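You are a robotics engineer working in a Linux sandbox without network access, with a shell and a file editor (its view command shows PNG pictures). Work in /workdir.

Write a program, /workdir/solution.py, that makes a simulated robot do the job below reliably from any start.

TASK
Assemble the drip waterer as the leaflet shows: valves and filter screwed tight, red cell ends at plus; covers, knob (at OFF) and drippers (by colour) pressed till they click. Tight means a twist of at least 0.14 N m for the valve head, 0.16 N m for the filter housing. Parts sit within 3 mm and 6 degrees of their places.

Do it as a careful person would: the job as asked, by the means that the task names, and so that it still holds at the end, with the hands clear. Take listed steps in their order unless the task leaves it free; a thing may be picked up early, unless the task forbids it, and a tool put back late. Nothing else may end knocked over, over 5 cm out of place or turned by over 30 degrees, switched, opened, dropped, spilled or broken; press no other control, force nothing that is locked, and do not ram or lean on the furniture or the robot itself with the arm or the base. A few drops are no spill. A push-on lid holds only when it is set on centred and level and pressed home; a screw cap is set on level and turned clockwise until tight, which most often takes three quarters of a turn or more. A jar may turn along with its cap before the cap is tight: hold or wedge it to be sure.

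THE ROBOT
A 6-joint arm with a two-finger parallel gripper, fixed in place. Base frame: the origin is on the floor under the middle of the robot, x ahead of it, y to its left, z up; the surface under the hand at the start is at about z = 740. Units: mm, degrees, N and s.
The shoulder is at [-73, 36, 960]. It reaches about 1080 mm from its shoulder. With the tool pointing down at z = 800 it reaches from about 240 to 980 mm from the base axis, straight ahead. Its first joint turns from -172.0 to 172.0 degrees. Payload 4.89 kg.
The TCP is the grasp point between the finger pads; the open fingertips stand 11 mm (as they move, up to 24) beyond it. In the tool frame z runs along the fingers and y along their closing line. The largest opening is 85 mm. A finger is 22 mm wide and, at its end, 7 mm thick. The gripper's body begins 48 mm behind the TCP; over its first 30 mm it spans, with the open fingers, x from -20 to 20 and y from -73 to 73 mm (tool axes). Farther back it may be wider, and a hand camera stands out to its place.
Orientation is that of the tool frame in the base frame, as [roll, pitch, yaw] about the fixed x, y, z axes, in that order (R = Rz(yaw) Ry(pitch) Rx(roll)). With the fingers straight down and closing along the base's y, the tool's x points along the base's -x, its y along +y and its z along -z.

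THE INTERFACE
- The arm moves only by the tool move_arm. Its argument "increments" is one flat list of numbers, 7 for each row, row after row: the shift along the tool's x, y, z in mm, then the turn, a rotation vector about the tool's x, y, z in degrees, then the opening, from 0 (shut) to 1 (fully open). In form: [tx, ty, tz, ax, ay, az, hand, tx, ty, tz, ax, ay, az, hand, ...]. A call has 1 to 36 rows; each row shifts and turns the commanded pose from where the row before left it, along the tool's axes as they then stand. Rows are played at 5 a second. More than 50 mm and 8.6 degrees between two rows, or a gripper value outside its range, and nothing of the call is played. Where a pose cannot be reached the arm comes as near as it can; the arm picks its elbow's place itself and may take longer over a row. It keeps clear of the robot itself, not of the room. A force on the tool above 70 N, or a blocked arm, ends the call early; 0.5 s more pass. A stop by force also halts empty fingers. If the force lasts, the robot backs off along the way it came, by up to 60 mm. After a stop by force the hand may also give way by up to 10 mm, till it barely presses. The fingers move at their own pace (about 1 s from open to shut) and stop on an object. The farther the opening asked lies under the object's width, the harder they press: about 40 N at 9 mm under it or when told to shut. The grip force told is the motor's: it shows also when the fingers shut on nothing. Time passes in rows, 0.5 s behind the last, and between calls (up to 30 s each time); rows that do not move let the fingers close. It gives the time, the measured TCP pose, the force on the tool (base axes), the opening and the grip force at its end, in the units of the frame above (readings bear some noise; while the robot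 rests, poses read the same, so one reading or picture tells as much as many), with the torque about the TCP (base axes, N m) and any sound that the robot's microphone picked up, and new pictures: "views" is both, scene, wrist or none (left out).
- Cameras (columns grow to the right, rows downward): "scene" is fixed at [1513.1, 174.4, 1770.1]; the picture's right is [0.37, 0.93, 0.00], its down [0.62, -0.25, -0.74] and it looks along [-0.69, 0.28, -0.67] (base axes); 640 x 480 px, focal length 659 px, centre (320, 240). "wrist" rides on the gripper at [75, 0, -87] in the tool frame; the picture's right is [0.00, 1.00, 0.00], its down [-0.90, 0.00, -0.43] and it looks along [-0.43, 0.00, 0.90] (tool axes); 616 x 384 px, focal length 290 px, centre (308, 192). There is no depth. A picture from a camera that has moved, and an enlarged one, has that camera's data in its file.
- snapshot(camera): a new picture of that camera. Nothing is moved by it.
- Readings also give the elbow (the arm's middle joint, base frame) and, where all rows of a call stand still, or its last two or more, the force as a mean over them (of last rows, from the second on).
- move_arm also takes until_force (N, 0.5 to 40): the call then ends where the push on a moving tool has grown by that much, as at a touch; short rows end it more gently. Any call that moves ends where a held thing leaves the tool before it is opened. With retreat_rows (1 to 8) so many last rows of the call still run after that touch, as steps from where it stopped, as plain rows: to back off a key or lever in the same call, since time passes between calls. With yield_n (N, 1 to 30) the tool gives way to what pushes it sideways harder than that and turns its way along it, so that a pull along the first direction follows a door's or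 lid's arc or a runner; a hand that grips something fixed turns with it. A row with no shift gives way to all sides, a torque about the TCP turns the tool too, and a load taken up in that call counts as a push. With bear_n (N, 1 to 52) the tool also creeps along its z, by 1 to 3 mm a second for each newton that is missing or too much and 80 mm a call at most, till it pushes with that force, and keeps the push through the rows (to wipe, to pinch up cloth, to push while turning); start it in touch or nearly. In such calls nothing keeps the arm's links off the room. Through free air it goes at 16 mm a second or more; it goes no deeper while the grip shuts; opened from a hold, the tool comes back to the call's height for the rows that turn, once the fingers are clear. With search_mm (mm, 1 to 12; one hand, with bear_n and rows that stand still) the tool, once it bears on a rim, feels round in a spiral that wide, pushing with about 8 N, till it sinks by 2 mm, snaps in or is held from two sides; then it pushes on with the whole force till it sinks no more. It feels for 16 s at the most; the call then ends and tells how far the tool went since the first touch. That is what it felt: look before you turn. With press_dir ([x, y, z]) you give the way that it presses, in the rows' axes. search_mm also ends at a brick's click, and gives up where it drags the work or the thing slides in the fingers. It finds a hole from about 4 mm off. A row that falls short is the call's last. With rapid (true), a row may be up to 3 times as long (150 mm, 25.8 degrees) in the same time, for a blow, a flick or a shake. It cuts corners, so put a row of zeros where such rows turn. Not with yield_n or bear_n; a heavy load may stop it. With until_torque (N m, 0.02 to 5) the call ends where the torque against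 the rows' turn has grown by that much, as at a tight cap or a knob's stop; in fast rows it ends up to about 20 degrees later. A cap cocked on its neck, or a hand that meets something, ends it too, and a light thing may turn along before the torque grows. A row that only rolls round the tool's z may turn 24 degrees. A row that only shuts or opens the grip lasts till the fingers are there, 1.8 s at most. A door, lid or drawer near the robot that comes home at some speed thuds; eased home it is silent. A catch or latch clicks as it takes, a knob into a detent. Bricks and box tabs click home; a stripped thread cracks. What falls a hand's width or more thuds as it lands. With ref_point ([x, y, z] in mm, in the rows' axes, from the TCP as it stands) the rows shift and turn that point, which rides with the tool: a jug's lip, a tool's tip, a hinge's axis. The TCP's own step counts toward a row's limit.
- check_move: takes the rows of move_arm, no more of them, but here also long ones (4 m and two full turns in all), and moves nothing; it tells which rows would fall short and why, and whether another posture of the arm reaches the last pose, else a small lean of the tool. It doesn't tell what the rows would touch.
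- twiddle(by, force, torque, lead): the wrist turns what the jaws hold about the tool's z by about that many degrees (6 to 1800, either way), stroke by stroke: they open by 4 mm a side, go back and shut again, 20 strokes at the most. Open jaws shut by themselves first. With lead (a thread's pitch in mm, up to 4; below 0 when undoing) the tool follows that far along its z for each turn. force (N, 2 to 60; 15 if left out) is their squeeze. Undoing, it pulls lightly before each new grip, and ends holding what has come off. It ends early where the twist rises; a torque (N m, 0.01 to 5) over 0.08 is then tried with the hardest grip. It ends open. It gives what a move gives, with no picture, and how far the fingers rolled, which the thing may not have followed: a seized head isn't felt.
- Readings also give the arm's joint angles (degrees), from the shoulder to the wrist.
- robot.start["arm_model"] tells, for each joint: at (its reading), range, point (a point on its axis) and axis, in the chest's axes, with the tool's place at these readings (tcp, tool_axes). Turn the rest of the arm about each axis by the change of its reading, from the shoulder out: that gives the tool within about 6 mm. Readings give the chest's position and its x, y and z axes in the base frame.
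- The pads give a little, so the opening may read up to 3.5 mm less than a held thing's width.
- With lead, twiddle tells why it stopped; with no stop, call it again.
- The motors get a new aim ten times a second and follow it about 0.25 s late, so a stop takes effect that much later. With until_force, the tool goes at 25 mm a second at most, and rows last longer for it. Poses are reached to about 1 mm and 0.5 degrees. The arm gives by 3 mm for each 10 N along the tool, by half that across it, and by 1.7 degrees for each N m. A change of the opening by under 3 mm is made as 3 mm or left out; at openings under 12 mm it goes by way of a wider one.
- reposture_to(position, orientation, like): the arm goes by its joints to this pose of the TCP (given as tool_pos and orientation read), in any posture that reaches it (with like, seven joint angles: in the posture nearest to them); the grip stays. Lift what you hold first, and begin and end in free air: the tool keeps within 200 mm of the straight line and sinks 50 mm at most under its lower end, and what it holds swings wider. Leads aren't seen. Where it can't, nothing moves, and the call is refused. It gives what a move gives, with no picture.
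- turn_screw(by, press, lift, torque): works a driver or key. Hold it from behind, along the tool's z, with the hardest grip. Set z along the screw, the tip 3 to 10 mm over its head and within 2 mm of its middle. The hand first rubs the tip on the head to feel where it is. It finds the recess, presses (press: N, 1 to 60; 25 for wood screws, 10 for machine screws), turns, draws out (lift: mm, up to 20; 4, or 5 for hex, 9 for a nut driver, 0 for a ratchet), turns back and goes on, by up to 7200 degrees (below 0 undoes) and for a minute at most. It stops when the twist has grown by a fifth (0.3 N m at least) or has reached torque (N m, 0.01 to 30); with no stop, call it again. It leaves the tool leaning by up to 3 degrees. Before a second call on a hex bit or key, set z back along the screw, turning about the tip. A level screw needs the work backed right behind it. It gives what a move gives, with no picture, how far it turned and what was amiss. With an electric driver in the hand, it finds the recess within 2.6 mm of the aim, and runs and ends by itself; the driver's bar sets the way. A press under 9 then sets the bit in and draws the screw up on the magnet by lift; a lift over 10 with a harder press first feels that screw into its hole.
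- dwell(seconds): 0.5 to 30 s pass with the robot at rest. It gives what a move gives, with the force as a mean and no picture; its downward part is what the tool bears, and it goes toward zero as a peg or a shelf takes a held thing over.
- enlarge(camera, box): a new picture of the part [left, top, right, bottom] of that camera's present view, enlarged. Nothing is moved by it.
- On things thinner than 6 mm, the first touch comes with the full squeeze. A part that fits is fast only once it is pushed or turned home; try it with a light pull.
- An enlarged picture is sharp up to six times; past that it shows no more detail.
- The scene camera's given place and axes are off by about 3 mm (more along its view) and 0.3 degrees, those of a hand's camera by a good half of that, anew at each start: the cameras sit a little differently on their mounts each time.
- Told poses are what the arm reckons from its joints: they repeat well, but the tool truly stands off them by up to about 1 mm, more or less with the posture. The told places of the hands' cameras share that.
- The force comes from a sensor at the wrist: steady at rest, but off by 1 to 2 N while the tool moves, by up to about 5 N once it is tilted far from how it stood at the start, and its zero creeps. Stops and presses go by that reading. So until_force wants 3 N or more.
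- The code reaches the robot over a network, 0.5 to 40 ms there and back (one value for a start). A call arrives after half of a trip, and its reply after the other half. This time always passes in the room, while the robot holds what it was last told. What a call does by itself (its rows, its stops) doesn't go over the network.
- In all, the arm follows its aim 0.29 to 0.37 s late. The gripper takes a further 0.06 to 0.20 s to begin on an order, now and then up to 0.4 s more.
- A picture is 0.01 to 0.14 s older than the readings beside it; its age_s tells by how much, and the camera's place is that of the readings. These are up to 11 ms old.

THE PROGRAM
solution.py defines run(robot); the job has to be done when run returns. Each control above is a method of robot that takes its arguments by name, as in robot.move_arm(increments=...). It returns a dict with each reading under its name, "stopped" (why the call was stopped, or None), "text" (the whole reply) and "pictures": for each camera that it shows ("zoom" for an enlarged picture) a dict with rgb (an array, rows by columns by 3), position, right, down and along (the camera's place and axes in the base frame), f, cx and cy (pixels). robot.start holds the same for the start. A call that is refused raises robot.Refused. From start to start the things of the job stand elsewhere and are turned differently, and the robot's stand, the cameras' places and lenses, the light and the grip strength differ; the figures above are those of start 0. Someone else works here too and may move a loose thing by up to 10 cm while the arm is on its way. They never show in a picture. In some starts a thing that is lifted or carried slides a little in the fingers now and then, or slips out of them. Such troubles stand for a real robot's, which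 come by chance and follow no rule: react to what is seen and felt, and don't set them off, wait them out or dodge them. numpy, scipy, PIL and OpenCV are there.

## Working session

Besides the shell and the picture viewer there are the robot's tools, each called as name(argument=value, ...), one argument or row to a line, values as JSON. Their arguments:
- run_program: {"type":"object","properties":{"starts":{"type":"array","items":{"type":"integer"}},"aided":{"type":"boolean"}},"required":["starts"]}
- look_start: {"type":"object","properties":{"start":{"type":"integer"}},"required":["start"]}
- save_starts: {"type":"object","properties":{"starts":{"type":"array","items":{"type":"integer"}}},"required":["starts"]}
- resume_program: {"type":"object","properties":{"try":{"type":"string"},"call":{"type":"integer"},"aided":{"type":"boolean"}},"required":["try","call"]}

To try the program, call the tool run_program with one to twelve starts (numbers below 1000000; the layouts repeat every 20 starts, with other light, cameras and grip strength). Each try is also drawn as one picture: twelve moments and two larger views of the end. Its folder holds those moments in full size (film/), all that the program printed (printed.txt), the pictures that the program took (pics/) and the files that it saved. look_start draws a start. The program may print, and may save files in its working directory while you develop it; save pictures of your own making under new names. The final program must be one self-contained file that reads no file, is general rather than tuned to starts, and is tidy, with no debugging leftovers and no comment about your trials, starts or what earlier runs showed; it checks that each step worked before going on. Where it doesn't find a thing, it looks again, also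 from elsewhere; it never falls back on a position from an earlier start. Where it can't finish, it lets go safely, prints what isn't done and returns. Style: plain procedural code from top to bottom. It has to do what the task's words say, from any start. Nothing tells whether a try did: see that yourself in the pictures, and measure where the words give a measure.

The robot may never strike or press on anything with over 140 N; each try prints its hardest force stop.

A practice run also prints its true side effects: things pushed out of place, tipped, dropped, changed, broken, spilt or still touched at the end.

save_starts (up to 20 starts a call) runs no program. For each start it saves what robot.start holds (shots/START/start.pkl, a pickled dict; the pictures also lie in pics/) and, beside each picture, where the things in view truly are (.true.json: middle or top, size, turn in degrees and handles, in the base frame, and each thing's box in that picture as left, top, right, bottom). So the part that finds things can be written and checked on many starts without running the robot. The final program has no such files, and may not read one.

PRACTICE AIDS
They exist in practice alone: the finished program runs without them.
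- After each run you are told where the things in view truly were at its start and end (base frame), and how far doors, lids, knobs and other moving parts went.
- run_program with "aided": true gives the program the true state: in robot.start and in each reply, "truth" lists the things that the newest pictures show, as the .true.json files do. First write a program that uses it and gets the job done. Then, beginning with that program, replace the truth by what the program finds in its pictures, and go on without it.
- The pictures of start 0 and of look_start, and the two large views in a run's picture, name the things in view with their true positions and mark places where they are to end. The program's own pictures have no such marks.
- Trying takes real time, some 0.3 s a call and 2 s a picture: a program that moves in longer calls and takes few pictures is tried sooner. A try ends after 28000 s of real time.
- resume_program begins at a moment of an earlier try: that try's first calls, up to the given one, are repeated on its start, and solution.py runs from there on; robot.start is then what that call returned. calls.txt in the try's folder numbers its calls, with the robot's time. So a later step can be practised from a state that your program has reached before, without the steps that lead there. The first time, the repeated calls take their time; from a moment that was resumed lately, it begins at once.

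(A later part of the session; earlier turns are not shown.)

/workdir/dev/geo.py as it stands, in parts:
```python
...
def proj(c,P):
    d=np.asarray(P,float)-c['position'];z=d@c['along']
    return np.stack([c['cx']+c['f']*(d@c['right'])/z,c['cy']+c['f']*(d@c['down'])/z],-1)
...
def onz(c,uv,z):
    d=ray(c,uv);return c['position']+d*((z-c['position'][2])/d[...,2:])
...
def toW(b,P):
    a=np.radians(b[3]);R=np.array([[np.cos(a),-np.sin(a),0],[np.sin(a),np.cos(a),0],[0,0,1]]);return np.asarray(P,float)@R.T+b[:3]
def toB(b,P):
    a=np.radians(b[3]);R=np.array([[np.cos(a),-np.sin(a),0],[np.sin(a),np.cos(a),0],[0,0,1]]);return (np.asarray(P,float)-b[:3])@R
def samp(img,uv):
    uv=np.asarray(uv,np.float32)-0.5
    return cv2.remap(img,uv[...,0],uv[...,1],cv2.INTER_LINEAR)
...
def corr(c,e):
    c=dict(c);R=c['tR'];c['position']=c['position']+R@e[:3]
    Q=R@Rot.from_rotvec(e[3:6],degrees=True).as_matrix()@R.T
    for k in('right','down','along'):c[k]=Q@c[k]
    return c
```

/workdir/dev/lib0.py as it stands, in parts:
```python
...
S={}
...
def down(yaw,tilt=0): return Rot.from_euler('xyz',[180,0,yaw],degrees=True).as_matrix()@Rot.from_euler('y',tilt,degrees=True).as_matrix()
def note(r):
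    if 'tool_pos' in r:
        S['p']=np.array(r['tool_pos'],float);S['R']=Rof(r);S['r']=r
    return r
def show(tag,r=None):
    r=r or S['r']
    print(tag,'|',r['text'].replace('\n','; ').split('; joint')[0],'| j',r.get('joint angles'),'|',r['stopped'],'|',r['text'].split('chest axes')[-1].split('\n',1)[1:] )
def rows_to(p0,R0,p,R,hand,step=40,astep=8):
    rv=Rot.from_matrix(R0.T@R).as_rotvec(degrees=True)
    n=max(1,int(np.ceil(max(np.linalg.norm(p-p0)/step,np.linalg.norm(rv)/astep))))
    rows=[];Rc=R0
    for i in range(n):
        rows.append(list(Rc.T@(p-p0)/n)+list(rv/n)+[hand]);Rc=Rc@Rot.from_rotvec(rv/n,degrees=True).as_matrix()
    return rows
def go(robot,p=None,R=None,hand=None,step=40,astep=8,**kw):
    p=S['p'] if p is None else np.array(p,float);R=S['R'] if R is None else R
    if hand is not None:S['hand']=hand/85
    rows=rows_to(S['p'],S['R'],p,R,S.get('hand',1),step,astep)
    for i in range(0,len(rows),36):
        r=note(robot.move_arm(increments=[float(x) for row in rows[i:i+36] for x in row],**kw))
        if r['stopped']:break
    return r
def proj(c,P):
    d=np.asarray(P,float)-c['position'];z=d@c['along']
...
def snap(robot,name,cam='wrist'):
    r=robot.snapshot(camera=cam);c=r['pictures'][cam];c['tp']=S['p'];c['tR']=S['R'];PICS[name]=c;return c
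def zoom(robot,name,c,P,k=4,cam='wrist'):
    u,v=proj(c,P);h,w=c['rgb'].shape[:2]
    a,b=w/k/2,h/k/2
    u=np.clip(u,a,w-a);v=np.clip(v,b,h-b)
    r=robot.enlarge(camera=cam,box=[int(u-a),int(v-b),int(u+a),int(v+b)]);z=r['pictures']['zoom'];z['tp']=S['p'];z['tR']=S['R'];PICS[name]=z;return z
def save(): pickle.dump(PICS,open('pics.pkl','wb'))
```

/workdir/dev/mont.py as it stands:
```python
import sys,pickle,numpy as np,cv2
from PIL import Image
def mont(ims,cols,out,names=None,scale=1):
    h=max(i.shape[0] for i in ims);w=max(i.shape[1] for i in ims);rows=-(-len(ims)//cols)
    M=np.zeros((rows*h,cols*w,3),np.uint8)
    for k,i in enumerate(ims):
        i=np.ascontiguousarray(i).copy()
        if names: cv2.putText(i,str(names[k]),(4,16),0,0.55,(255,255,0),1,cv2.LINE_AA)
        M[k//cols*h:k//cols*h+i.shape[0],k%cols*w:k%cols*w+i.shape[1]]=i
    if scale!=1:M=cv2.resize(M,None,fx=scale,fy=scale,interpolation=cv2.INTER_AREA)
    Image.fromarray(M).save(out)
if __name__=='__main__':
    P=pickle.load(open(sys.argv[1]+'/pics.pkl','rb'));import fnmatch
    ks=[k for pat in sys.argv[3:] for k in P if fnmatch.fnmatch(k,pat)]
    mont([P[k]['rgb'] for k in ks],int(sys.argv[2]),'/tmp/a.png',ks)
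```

View /tmp/a.png

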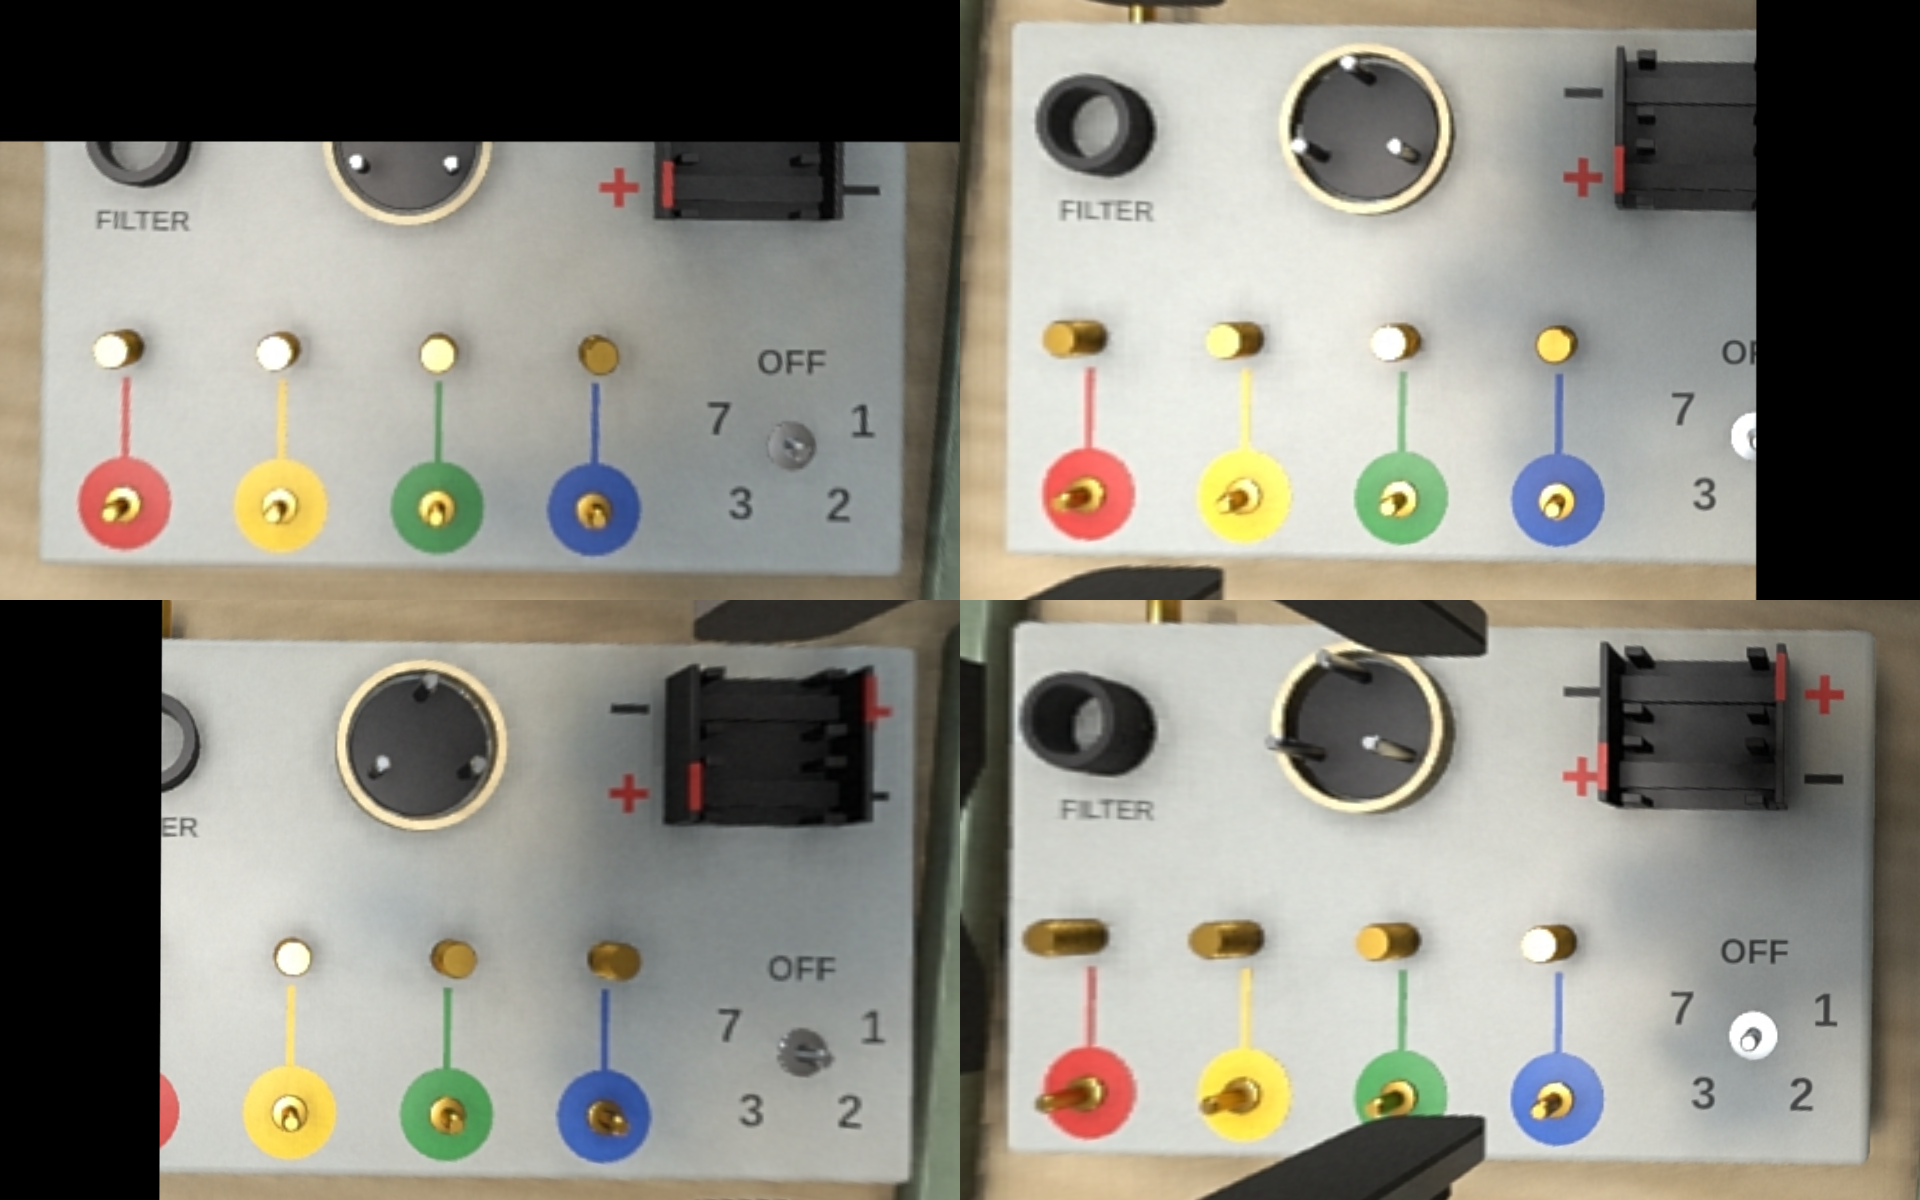

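```bash
cd /workdir; cat > dev/ba.py <<'E'
import sys;sys.path.insert(0,'/workdir/dev')
from geo import *
from mont import mont
def circ(x,y,z,r,n=48,a0=0,a1=360):
    a=np.radians(np.linspace(a0,a1,n,endpoint=False));N=np.stack([np.cos(a),np.sin(a),0*a],-1)
    return np.array([x,y,z])+r*N,np.stack([-N[:,1],N[:,0],0*a],-1)
def seg(p,q,n=10):
    p=np.array(p,float);q=np.array(q,float);t=(np.arange(n)+.5)/n
    return p+t[:,None]*(q-p),np.tile((q-p)/np.linalg.norm(q-p),(n,1))
def find_edges(c,P,T,rng):
    uv=proj(c,P);t=proj(c,P+T*.1)-uv;t/=np.linalg.norm(t,axis=1)[:,None];n=np.stack([t[:,1],-t[:,0]],-1)
    s=np.arange(-rng-1,rng+1.01,.25)
    if 'f32' not in c:c['f32']=ndi.gaussian_filter(c['rgb'].astype(np.float32),(.7,.7,0))
    img=c['f32']
    pr=sum(samp(img,uv[:,None]+n[:,None]*s[None,:,None]+t[:,None]*k) for k in(-1,0,1))/3
    g=np.linalg.norm(pr[:,4:]-pr[:,:-4],axis=2);s=s[2:-2]
    g=ndi.gaussian_filter1d(g,2,axis=1)
    i=g[:,1:-1].argmax(1)+1;k=np.arange(len(i));a,b,d=g[k,i-1],g[k,i],g[k,i+1]
    off=s[i]+.25*np.clip((a-d)/(2*(a-2*b+d)-1e-9),-1,1)
    h,w=img.shape[:2];ok=(b>8)&(b>=a)&(b>=d)&(uv[:,0]>rng+2)&(uv[:,0]<w-rng-2)&(uv[:,1]>rng+2)&(uv[:,1]<h-rng-2)
    return uv+n*off[:,None],n,ok
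def fit(cams,model,x0,free,camf,rngs,prior=None,verbose=True):
    x=dict(x0)
    for rng in rngs:
        obs=[]
        for k in cams:
            c=camf(k,x);P,T=model(x,k)
            cams[k].setdefault('f32',ndi.gaussian_filter(cams[k]['rgb'].astype(np.float32),(.7,.7,0)));c['f32']=cams[k]['f32']
            px=c['f']/np.median((P-c['position'])@c['along'])
            obs.append((k,)+find_edges(c,P,T,max(1.5,rng*px)))
        def res(v):
            y=dict(x);y.update(zip(free,v));out=[]
            for k,e,n,ok in obs:
                out.append((((proj(camf(k,y),model(y,k)[0])-e)*n).sum(1))[ok])
            r=np.concatenate(out)
            r=np.sign(r)*np.sqrt(np.log1p((r/.5)**2))*.5
            if prior:r=np.concatenate([r,prior(y)])
            return r
        s=least_squares(res,[x[f] for f in free],x_scale='jac',max_nfev=30);x.update(zip(free,s.x))
        if verbose:print(rng,len(s.fun),np.median(abs(s.fun)).round(3))
    return x
def draw(c,P,k=1):
    im=cv2.resize(c['rgb'],None,fx=k,fy=k,interpolation=cv2.INTER_CUBIC)
    for u,v in proj(c,P)*k-.5:
        if abs(u)<1e4 and abs(v)<1e4:cv2.circle(im,(int(u*16),int(v*16)),8,(255,0,255),-1,cv2.LINE_AA,4)
    return im
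E
cat > /tmp/t.py <<'E'
import sys;sys.path.insert(0,'/workdir/dev')
from ba import *
P=pickle.load(open('/workdir/runs/004_start12/pics.pkl','rb'));del P['scene']
cams={k:P[k] for k in P if '_' not in k}
x=dict(bx=624,by=395,bz=768,yaw=139.3,pitch=52,r=15.3,u0=-117,v0=-66,px=-21,py=55,pz=5,pr=28,e0=0,e1=-2.5,e2=0,e3=0,e4=0,e5=0)
def model(x,k):
    L=[circ(x['u0']+i*x['pitch'],x['v0'],0,x['r']) for i in range(4)]+[circ(x['px'],x['py'],x['pz'],x['pr'],80)]
    p=np.vstack([l[0] for l in L]);t=np.vstack([l[1] for l in L])
    b=np.array([x['bx'],x['by'],x['bz'],x['yaw']]);return toW(b,p),toW(b*[0,0,0,1],t)
def camf(k,x): return corr(P[k],np.array([x[f'e{i}'] for i in range(6)]))
x=fit(cams,model,x,['bx','by','bz','yaw','e0','e1','e2','px','py'],camf,[4,3,2,2])
x=fit(cams,model,x,['bx','by','bz','yaw','e0','e1','e2','e3','e4','e5','px','py','pz','pr','r','pitch'],camf,[2,1.5,1,1])
print({k:round(float(v),2) for k,v in x.items()})
pickle.dump(x,open('/tmp/x.pkl','wb'))
mont([draw(camf(k,x),model(x,k)[0]) for k in list(cams)[:9]],3,'/tmp/a.png')
for k in cams:
    y=fit({k:cams[k]},model,x,['bx','by','bz','yaw'],camf,[1.5,1],verbose=False);print(k,[round(float(y[f]-x[f]),2) for f in ['bx','by','bz','yaw']])
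E
python3 /tmp/t.py
```

```text
4 1893 0.485
3 2353 0.258
2 2289 0.244
2 2298 0.246
2 2307 0.182
1.5 2308 0.179
1 2308 0.174
1 2383 0.179
{'bx': 624.29, 'by': 398.15, 'bz': 760.3, 'yaw': 139.49, 'pitch': 52.08, 'r': 15.38, 'u0': -117.0, 'v0': -66.0, 'px': -23.03, 'py': 56.64, 'pz': 5.45, 'pr': 26.02, 'e0': 1.11, 'e1': 2.45, 'e2': 8.86, 'e3': 0.01, 'e4': -0.13, 'e5': -0.23}
w0 [-0.09, 0.3, -0.52, -0.02]
w1 [0.21, 0.01, -0.4, 0.02]
w2 [0.07, -0.04, 0.09, -0.06]
w3 [0.08, -0.11, -0.28, 0.02]
w4 [0.21, -0.04, -0.69, -0.03]
w5 [0.05, -0.11, 0.37, -0.04]
w6 [0.04, 0.31, -1.31, -0.09]
w7 [-0.12, -0.01, 0.05, -0.02]
w8 [0.39, 0.14, -0.36, -0.09]
w9 [0.21, 0.05, 0.06, -0.0]
w10 [0.01, 0.17, 0.14, -0.07]
```

```bash
cd /workdir; python3 - <<'E'
s=open('dev/lib0.py').read()
s=s.replace("""    p=S['p'] if p is None else np.array(p,float);R=S['R'] if R is None else R
""","""    S.setdefault('cp',S['p']);S.setdefault('cR',S['R'])
    p=S['cp'] if p is None else np.array(p,float);R=S['cR'] if R is None else R
""").replace("rows_to(S['p'],S['R'],p,R","rows_to(S['cp'],S['cR'],p,R").replace("""        if r['stopped']:break
    return r""","""        if r['stopped']:break
    S['cp'],S['cR']=(S['p'],S['R']) if r['stopped'] else (p,R)
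    return r""")
open('dev/lib0.py','w').write(s)
E
cat dev/lib0.py > solution.py; cat >> solution.py <<'E'
def run(robot):
    note(robot.start)
    b=robot.start['truth'][0];a=np.radians(135)
    def B(u,v,z): return np.array([b['centre'][0]+u*np.cos(a)-v*np.sin(a),b['centre'][1]+u*np.sin(a)+v*np.cos(a),z])
    go(robot,[S['p'][0],S['p'][1],1100]);show('up')
    go(robot,B(0,-60,1100),down(225));go(robot,B(0,-60,900),down(225))
    parts=dict(screen=(-359,86,765),housing=(-293,86,768),valve=(-229,21,758),drip=(-293,-44,755),roller=(257,-1,751),cell=(232,-59,751),pcover=(222,75,760),bcover=(315,75,758),knob=(320,-85,752),
      filter=(-115,47,775),stud=(-64,-17,775),nip=(-60,-70,775),pump=(-26,55,775),holder=(85,68,775),shaft=(108,-36,775))
    for name,(u,v,z) in parts.items():
        T=B(u,v,z)
        for tag,yaw,tilt,d in [('a',225,0,None),('b',135 if u<0 else 315,-20,150),('c',315 if u<0 else 135,-20,150)]:
            if tag=='c' and name in('screen','housing','valve','drip','roller','knob','cell'):continue
            R=down(yaw,tilt)
            if d is None: p=T+[0,0,110]-R[:,0]*55
            else: p=T-R@np.array([-.43,0,.9])*190-R@np.array([75,0,-88])
            if Rot.from_matrix(S['cR'].T@R).magnitude()>2.5: go(robot,S['cp']+[0,0,20],down(225))
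            go(robot,p,R);print(name,tag,p.round(1),(S['p']-p).round(1),Rot.from_matrix(S['R'].T@R).as_rotvec(degrees=True).round(2),S['r']['stopped'])
            c=snap(robot,f'{name}_{tag}0')
            zoom(robot,f'{name}_{tag}',c,T,{'housing':3.5,'pcover':3,'bcover':2.5,'cell':4,'pump':3,'holder':2.5,'screen':4}.get(name,6))
        go(robot,S['cp']+[0,0,20],down(225))
    save()
E
python3 -c "
import sys;sys.path.insert(0,'dev')
from lib0 import *
R=down(135,-20);print(R, R@np.array([75,0,-88]))"
```

```text
[[-6.64463024e-01  7.07106781e-01  2.41844763e-01]
 [ 6.64463024e-01  7.07106781e-01 -2.41844763e-01]
 [-3.42020143e-01  1.22464680e-16 -9.39692621e-01]] [-71.11706594  71.11706594  57.04143988]
```

```bash
cd /workdir; cat > /tmp/t.py <<'E'
import sys,json;sys.path.insert(0,'/workdir/dev')
from geo import *
c={k:np.array(v) for k,v in json.load(open('runs/002_start12/pics/001_zoom.json')).items()}
b=np.array([624,395,0,135.])
print(toB(b,onz(c,(545,449),741)),toB(b,onz(c,(13,410),741)))
for z in range(960,1100,20):print(toB(b,onz(c,(627,70),z)),toB(b,onz(c,(-2,27),z)))
E
python3 /tmp/t.py
```

```text
[202.5323686  142.30470292 741.        ] [-220.22553994  140.27221763  741.        ]
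[216.12457536 331.38988128 960.        ] [-230.76734922  331.74925362  960.        ]
[210.37021224 312.92347224 980.        ] [-225.12286208  313.27367809  980.        ]
[ 204.61584911  294.45706321 1000.        ] [-219.47837494  294.79810256 1000.        ]
[ 198.86148599  275.99065417 1020.        ] [-213.8338878   276.32252704 1020.        ]
[ 193.10712287  257.52424514 1040.        ] [-208.18940066  257.84695151 1040.        ]
[ 187.35275975  239.05783611 1060.        ] [-202.54491351  239.37137598 1060.        ]
[ 181.59839662  220.59142707 1080.        ] [-196.90042637  220.89580045 1080.        ]
```

run_program(
  starts=[12],
  aided=true,
)

```text
start 12: the program ran to its end; ended at 180 s after 140 calls; force stops 0; side effects: none; picture: runs/005_start12/film.png
truly, at the start (base frame, mm): waterer base middle [624.0, 395.0, 764.0], turned 140.0 degrees; filter screen middle [817.0, 81.0, 764.0], turned 135.0 degrees; pump roller middle [479.0, 542.0, 751.0], turned 135.0 degrees; pump roller middle [443.0, 578.0, 751.0], turned 135.0 degrees; pump roller middle [408.0, 613.0, 751.0], turned 135.0 degrees; waterer cell middle [537.0, 636.0, 751.0], turned 135.0 degrees; waterer cell middle [502.0, 601.0, 751.0], turned 135.0 degrees; valve head middle [771.0, 219.0, 758.0], turned 135.0 degrees; dripper middle [863.0, 219.0, 755.0], turned 135.0 degrees; valve head middle [817.0, 173.0, 758.0], turned 135.0 degrees; dripper middle [859.0, 308.0, 755.0], turned 135.0 degrees; valve head middle [863.0, 127.0, 758.0], turned 135.0 degrees; dripper middle [909.0, 173.0, 755.0], turned 135.0 degrees; valve head middle [725.0, 173.0, 758.0], turned 135.0 degrees; dripper middle [817.0, 265.0, 755.0], turned 135.0 degrees; filter housing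 middle [771.0, 127.0, 768.0], turned 135.0 degrees
truly, at the end (base frame, mm): waterer base middle [624.0, 395.0, 764.0], turned 140.0 degrees; filter screen middle [817.0, 81.0, 764.0], turned 135.0 degrees; pump roller middle [479.0, 542.0, 751.0], turned 135.0 degrees; pump roller middle [443.0, 578.0, 751.0], turned 135.0 degrees; pump roller middle [408.0, 613.0, 751.0], turned 135.0 degrees; waterer cell middle [537.0, 636.0, 751.0], turned 135.0 degrees; waterer cell middle [502.0, 601.0, 751.0], turned 135.0 degrees; valve head middle [771.0, 219.0, 758.0], turned 135.0 degrees; dripper middle [863.0, 219.0, 755.0], turned 135.0 degrees; valve head middle [817.0, 173.0, 758.0], turned 135.0 degrees; dripper middle [859.0, 308.0, 755.0], turned 135.0 degrees; valve head middle [863.0, 127.0, 758.0], turned 135.0 degrees; dripper middle [909.0, 173.0, 755.0], turned 135.0 degrees; valve head middle [725.0, 173.0, 758.0], turned 135.0 degrees; dripper middle [817.0, 265.0, 755.0], turned 135.0 degrees; filter housing middle [771.0, 127.0, 768.0], turned 135.0 degrees
 [ 0.2 -0.1 -0. ] [-0.   0.2 -0. ] None
housing a [809.3 165.9 878. ] [-0.1 -0.2 -0.2] [-0.1  0.   0. ] None
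housing b [745.8 151.5 843.7] [ 0.3 -0.4 -0.2] [ 0.03  0.2  -0.19] None
valve a [810.  257.1 868. ] [-0.7  0.3  0. ] [ 0.1 -0.2 -0. ] None
valve b [746.6 242.7 833.7] [-0.4  0.3 -0.7] [ 0.13 -0.    0.09] None
drip a [901.2 257.8 865. ] [-1.1 -0.1 -0.7] [ 0.2  0.  -0.2] None
drip b [837.8 243.5 830.7] [-0.1 -0.2 -0.4] [-0.1  0.   0. ] None
roller a [481.9 616.3 861. ] [-1.1 -0.5  0.3] [-0.1  0.1 -0.2] None
roller b [467.5 552.9 826.7] [-0.7 -1.1  0.1] [-0.07 -0.1   0.09] None
cell a [540.6 639.7 861. ] [-0.3 -0.8 -0.1] [-0.  -0.1  0.1] None
cell b [526.2 576.2 826.7] [-0.4 -0.8  0.1] [-0.23  0.2  -0.09] None
pcover a [452.9 537.8 870. ] [-0.2 -1.4 -0.5] [-0.1  0.1 -0.1] None
pcover b [438.5 474.4 835.7] [-0.  -1.3 -0.3] [-0.13 -0.1   0.19] None
pcover c [389.5 523.5 835.7] [-0.2 -1.6 -0.1] [ 0.13 -0.    0.09] None
bcover a [387.1 603.6 868. ] [-1.  -1.5 -0.3] [-0.1 -0.  -0.1] None
bcover b [372.8 540.2 833.7] [-0.3 -1.4 -0.5] [0.1 0.1 0. ] None
bcover c [323.7 589.2 833.7] [-0.6 -1.7 -0.1] [-0.03  0.    0.19] None
knob a [496.7 720.3 862. ] [-1.4 -1.9  0.3] [ 0.  -0.2 -0.1] None
knob b [482.4 656.9 827.7] [-0.8 -1.5  0.7] [-0.1  0.1 -0. ] None
filter a [711.  319.3 885. ] [-1.2 -2.6 -0.3] [ 0.  -0.1 -0.1] None
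filter b [647.6 305.  850.7] [-1.  -1.7 -0.2] [-0.1   0.3  -0.28] None
filter c [696.6 255.9 850.7] [-0.4 -1.5  0.6] [ 0.03 -0.    0.09] None
stud a [720.2 400.7 885. ] [-1.8 -2.1  0.2] [-0.1 -0.3  0.1] None
stud b [656.8 386.3 850.7] [-2.1 -2.4  0.2] [-0.1 -0.1  0. ] None
stud c [705.8 337.2 850.7] [-1.5 -2.2  0.5] [-0.07  0.1   0.09] None
nip a [754.8 441.  885. ] [-1.5 -2.3  0.7] [-0.  -0.   0.1] None
nip b [691.4 426.6 850.7] [-1.7 -2.7  0.6] [ 0.2   0.1  -0.28] None
nip c [740.4 377.5 850.7] [-1.6 -2.8  0.4] [ 0.07  0.   -0.09] None
pump a [642.4 376.6 885. ] [-1.5 -2.7  0.7] [-0.1  0.1 -0. ] None
pump b [579.  362.2 850.7] [-1.4 -3.   0.4] [ 0.1  -0.1  -0.28] None
pump c [628.  313.2 850.7] [-1.6 -2.5  0.8] [-0.03  0.1  -0.09] None
holder a [554.7 445.9 885. ] [-0.7 -3.5  0.5] [-0.1  0.2  0.1] None
holder b [540.3 382.5 850.7] [-0.6 -3.4  0.3] [-0.1  0.1 -0. ] None
holder c [491.3 431.5 850.7] [-1.8 -3.5  0.7] [ 0.03  0.1  -0.19] None
shaft a [612.  535.7 885. ] [-1.9 -2.9  0.4] [-0.  -0.2  0.1] None
shaft b [597.6 472.3 850.7] [-2.4 -3.1  0.7] [-0.03  0.1  -0.09] None
shaft c [548.6 521.3 850.7] [-2.2 -2.8  1.4] [ 0.07  0.1  -0.09] None
```

```bash
cd /workdir; D=$(ls -d runs/*|tail -1); cat $D/printed.txt | cut -c1-110 | head -24; python3 dev/mont.py $D 3 'screen_[ab]' 'housing_[ab]' 'valve_[ab]' 'drip_[ab]' 'roller_[ab]' 'cell_[ab]'; cp /tmp/a.png /tmp/b.png;  python3 dev/mont.py $D 3 'pcover_[abc]' 'bcover_[abc]' 'knob_[ab]' holder_b
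```

```text
up | clock: 1.1; tool_pos: [530.7, 192.4, 1100.0]; orientation: [179.8, 0.1, 179.9]; contact_force: [0.1, 0.5,
screen a [855.9 119.2 875. ] [-0.1 -0.3 -0.3] [ 0.2 -0.1 -0. ] None
screen b [792.5 104.9 840.7] [ 0.2 -0.1 -0. ] [-0.   0.2 -0. ] None
housing a [809.3 165.9 878. ] [-0.1 -0.2 -0.2] [-0.1  0.   0. ] None
housing b [745.8 151.5 843.7] [ 0.3 -0.4 -0.2] [ 0.03  0.2  -0.19] None
valve a [810.  257.1 868. ] [-0.7  0.3  0. ] [ 0.1 -0.2 -0. ] None
valve b [746.6 242.7 833.7] [-0.4  0.3 -0.7] [ 0.13 -0.    0.09] None
drip a [901.2 257.8 865. ] [-1.1 -0.1 -0.7] [ 0.2  0.  -0.2] None
drip b [837.8 243.5 830.7] [-0.1 -0.2 -0.4] [-0.1  0.   0. ] None
roller a [481.9 616.3 861. ] [-1.1 -0.5  0.3] [-0.1  0.1 -0.2] None
roller b [467.5 552.9 826.7] [-0.7 -1.1  0.1] [-0.07 -0.1   0.09] None
cell a [540.6 639.7 861. ] [-0.3 -0.8 -0.1] [-0.  -0.1  0.1] None
cell b [526.2 576.2 826.7] [-0.4 -0.8  0.1] [-0.23  0.2  -0.09] None
pcover a [452.9 537.8 870. ] [-0.2 -1.4 -0.5] [-0.1  0.1 -0.1] None
pcover b [438.5 474.4 835.7] [-0.  -1.3 -0.3] [-0.13 -0.1   0.19] None
pcover c [389.5 523.5 835.7] [-0.2 -1.6 -0.1] [ 0.13 -0.    0.09] None
bcover a [387.1 603.6 868. ] [-1.  -1.5 -0.3] [-0.1 -0.  -0.1] None
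bcover b [372.8 540.2 833.7] [-0.3 -1.4 -0.5] [0.1 0.1 0. ] None
bcover c [323.7 589.2 833.7] [-0.6 -1.7 -0.1] [-0.03  0.    0.19] None
knob a [496.7 720.3 862. ] [-1.4 -1.9  0.3] [ 0.  -0.2 -0.1] None
knob b [482.4 656.9 827.7] [-0.8 -1.5  0.7] [-0.1  0.1 -0. ] None
filter a [711.  319.3 885. ] [-1.2 -2.6 -0.3] [ 0.  -0.1 -0.1] None
filter b [647.6 305.  850.7] [-1.  -1.7 -0.2] [-0.1   0.3  -0.28] None
filter c [696.6 255.9 850.7] [-0.4 -1.5  0.6] [ 0.03 -0.    0.09] None
```

View /tmp/b.png

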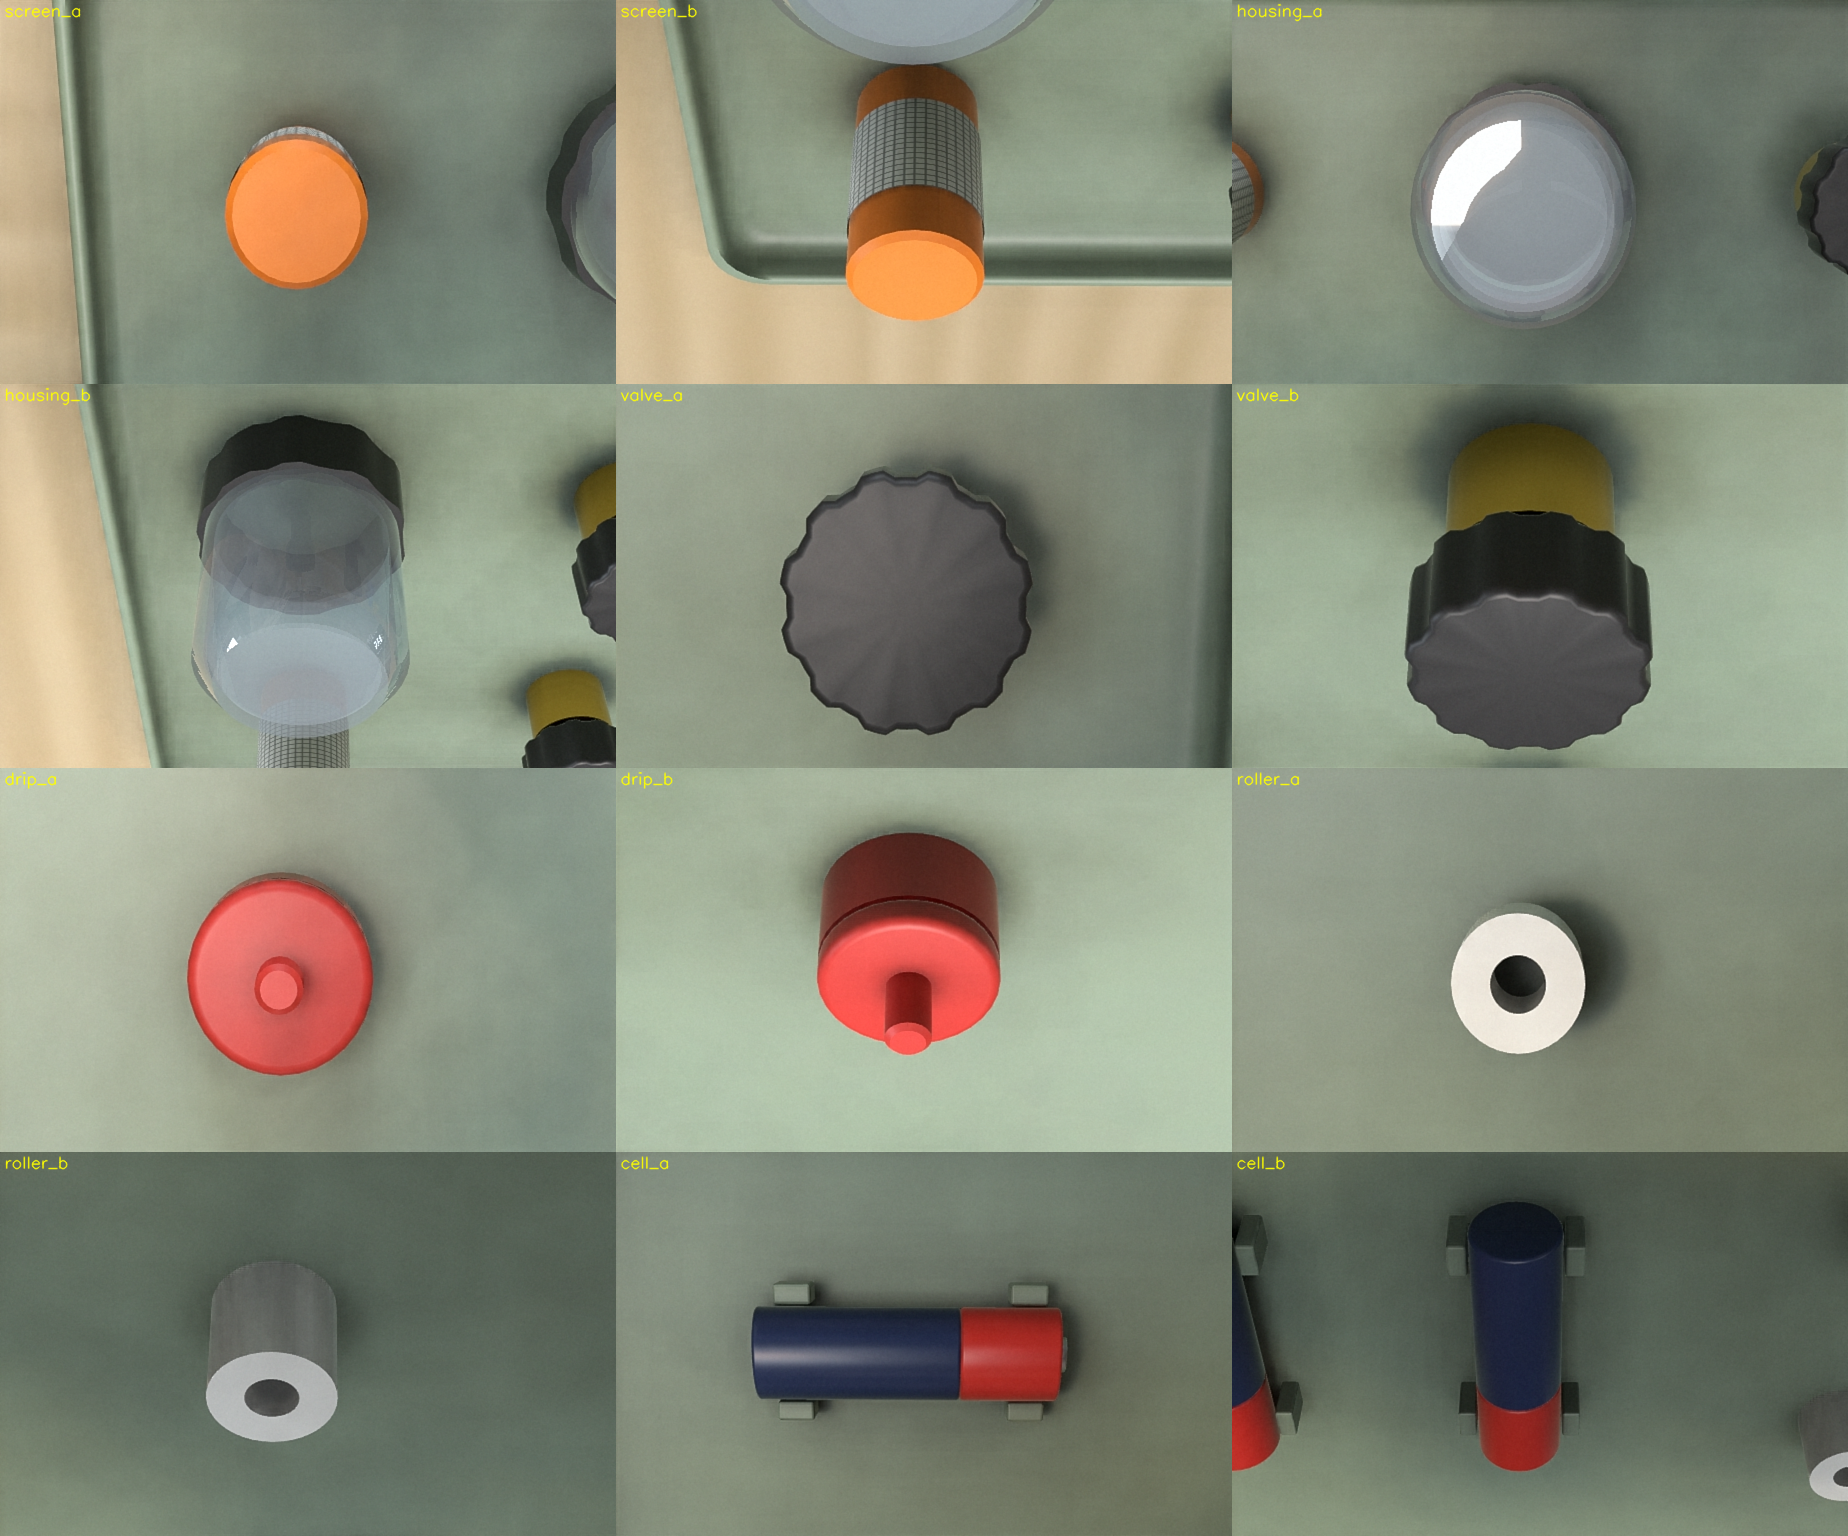

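View /tmp/a.png

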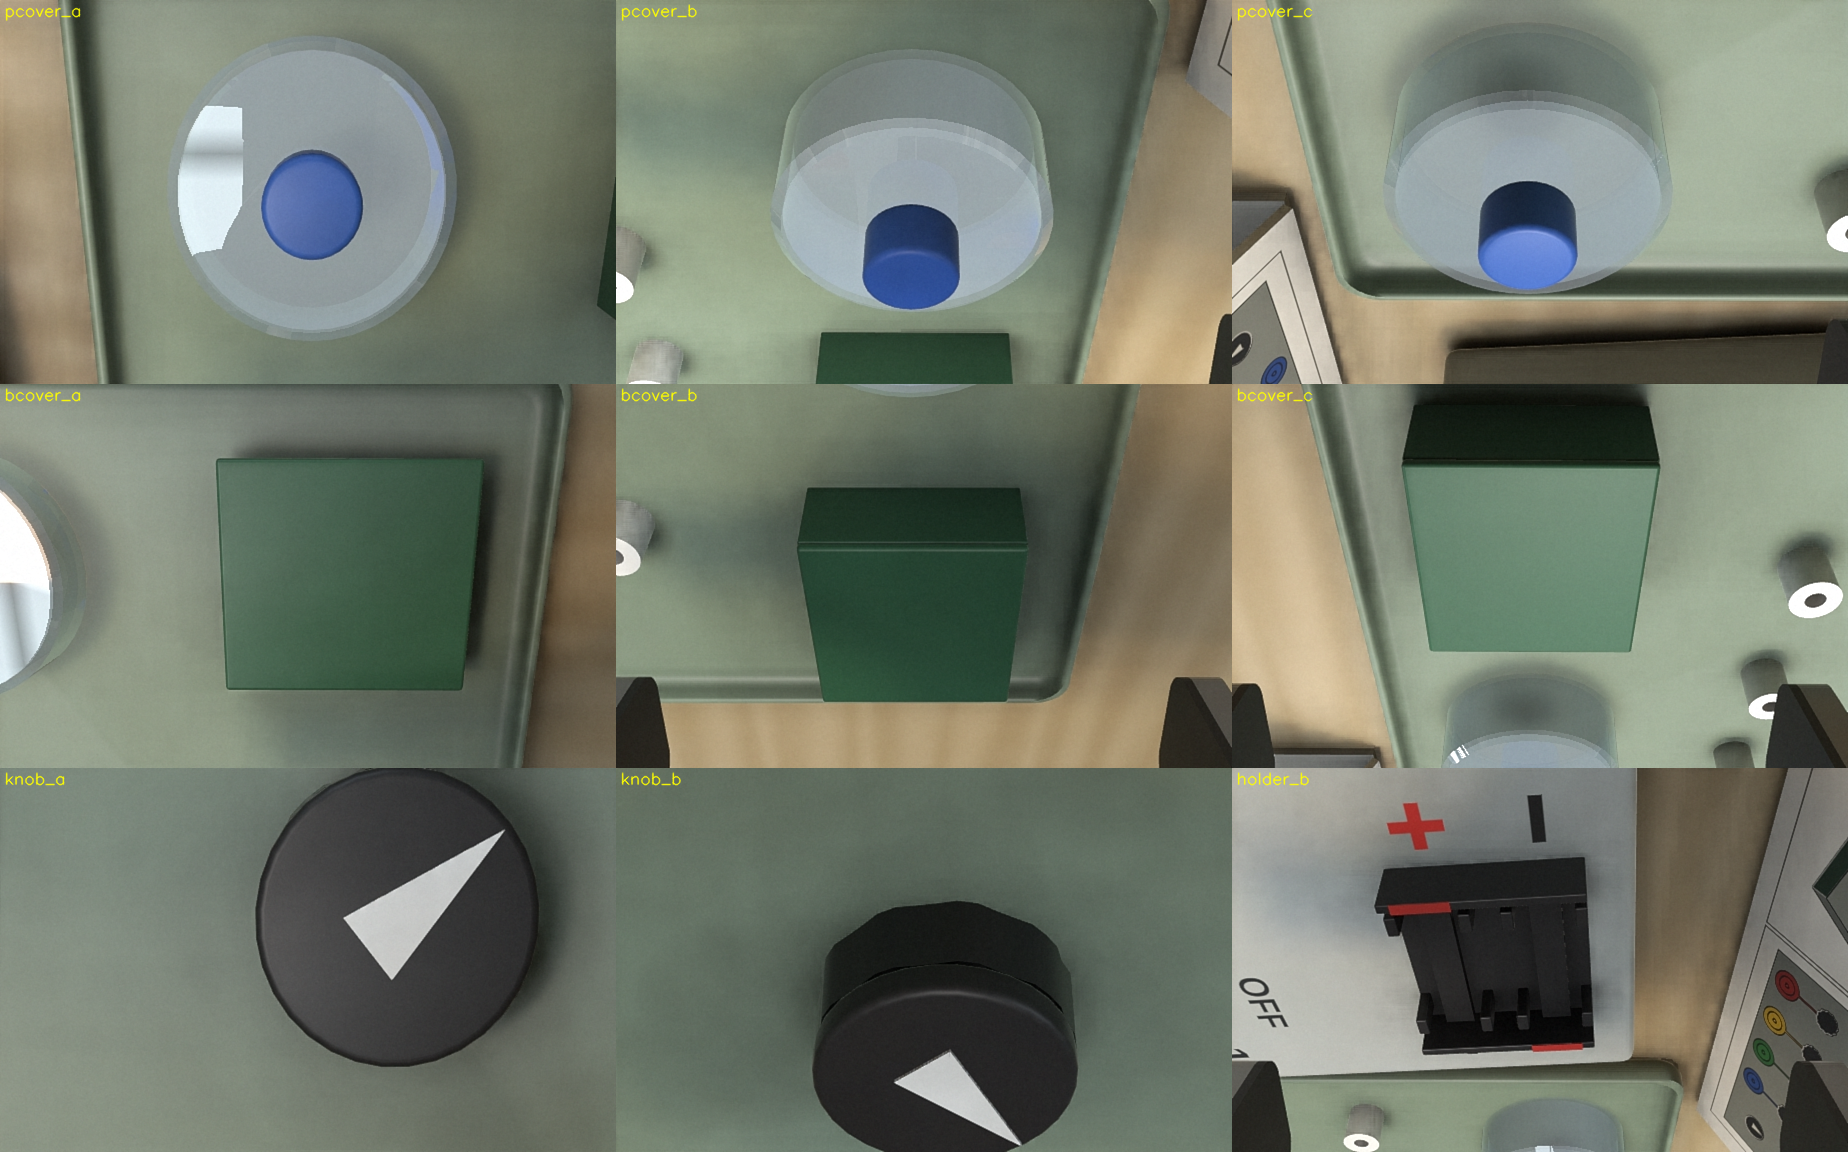

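```bash
cd /workdir; cat > /tmp/t.py <<'E'
import sys;sys.path.insert(0,'/workdir/dev')
from ba import *
P=pickle.load(open('/workdir/runs/004_start12/pics.pkl','rb'));del P['scene']
P.update(pickle.load(open('/workdir/runs/005_start12/pics.pkl','rb')))
cams={k:P[k] for k in P if '_' not in k or (k.endswith('0') and k.split('_')[0] in('filter','stud','nip','pump','holder','shaft'))}
x=dict(bx=624.3,by=398.1,bz=769.1,yaw=139.5,pitch=52,r=15.3,u0=-117,v0=-66,px=-23,py=56.6,pz=5,pr=28,pr2=24,e0=1.1,e1=2.45,e2=0,e3=0,e4=0,e5=0)
def model(x,k):
    L=[circ(x['u0']+i*x['pitch'],x['v0'],0,x['r']) for i in range(4)]+[circ(x['px'],x['py'],x['pz'],x['pr'],60),circ(x['px'],x['py'],x['pz'],x['pr2'],60)]
    p=np.vstack([l[0] for l in L]);t=np.vstack([l[1] for l in L])
    b=np.array([x['bx'],x['by'],x['bz'],x['yaw']]);return toW(b,p),toW(b*[0,0,0,1],t)
def camf(k,x): return corr(P[k],np.array([x[f'e{i}'] for i in range(6)]))
x=fit(cams,model,x,['bx','by','bz','yaw','e0','e1','e2','px','py'],camf,[2,1.5])
x=fit(cams,model,x,['bx','by','bz','yaw','e0','e1','e2','e3','e4','e5','px','py','pz','pr','pr2','r','pitch'],camf,[1.5,1.5,1,1])
print({k:round(float(v),2) for k,v in x.items()})
pickle.dump(x,open('/tmp/x.pkl','wb'))
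out={}
for k in cams:
    y=fit({k:cams[k]},model,x,['bx','by','bz','yaw'],camf,[1.5,1],verbose=False);print(k,[round(float(y[f]-x[f]),2) for f in ['bx','by','bz','yaw']],end='; ');out[k]=y
pickle.dump(out,open('/tmp/xv.pkl','wb'))
mont([P[f'{n}_{t}']['rgb'] for n in ('filter','stud','nip','pump') for t in 'abc'],3,'/tmp/a.png')
E
python3 /tmp/t.py
```

```text
2 6483 0.342
1.5 6865 0.345
1.5 6898 0.206
1.5 6965 0.207
1 7008 0.206
1 7008 0.206
{'bx': 624.23, 'by': 398.15, 'bz': 770.93, 'yaw': 139.48, 'pitch': 52.07, 'r': 15.38, 'u0': -117.0, 'v0': -66.0, 'px': -23.98, 'py': 55.09, 'pz': 5.62, 'pr': 27.42, 'pr2': 24.44, 'e0': 1.08, 'e1': 2.46, 'e2': -1.82, 'e3': -0.0, 'e4': -0.12, 'e5': -0.2}
w0 [-0.16, 0.25, -0.32, -0.02]; w1 [0.11, -0.0, -0.06, 0.03]; w2 [0.11, -0.14, 0.17, -0.02]; w3 [0.09, -0.08, -0.04, 0.0]; w4 [-0.02, -0.02, -0.33, 0.01]; w5 [0.18, -0.12, 0.26, -0.02]; w6 [-0.1, -0.08, -0.24, -0.0]; w7 [-0.05, -0.14, 0.15, 0.02]; w8 [0.21, 0.04, -0.19, -0.05]; w9 [0.16, 0.06, 0.22, -0.05]; w10 [-0.1, -0.06, 0.36, 0.01]; filter_a0 [0.1, -0.03, 0.34, 0.03]; filter_b0 [0.36, -0.22, -0.25, 0.01]; filter_c0 [0.56, -0.14, 1.11, -0.09]; stud_a0 [-0.23, -0.02, -0.16, -0.03]; stud_b0 [-0.02, -0.0, -0.36, -0.0]; stud_c0 [0.45, -0.24, 0.72, -0.0]; nip_a0 [0.1, -0.25, 0.06, 0.04]; nip_b0 [0.16, -0.55, -0.43, 0.01]; nip_c0 [0.04, -0.5, 0.74, -0.03]; pump_a0 [-0.06, 0.07, 0.29, -0.04]; pump_b0 [0.08, -0.03, -0.27, -0.01]; pump_c0 [0.28, -0.33, 0.56, -0.02]; holder_a0 [-0.18, -0.01, 0.01, -0.03]; holder_b0 [0.24, -0.23, 0.65, -0.04]; holder_c0 [0.32, -0.11, -0.77, -0.01]; shaft_a0 [0.17, 0.04, -0.6, 0.0]; shaft_b0 [0.25, -0.48, 0.35, -0.0]; shaft_c0 [-0.01, -0.61, -0.84, -0.07]; 
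```

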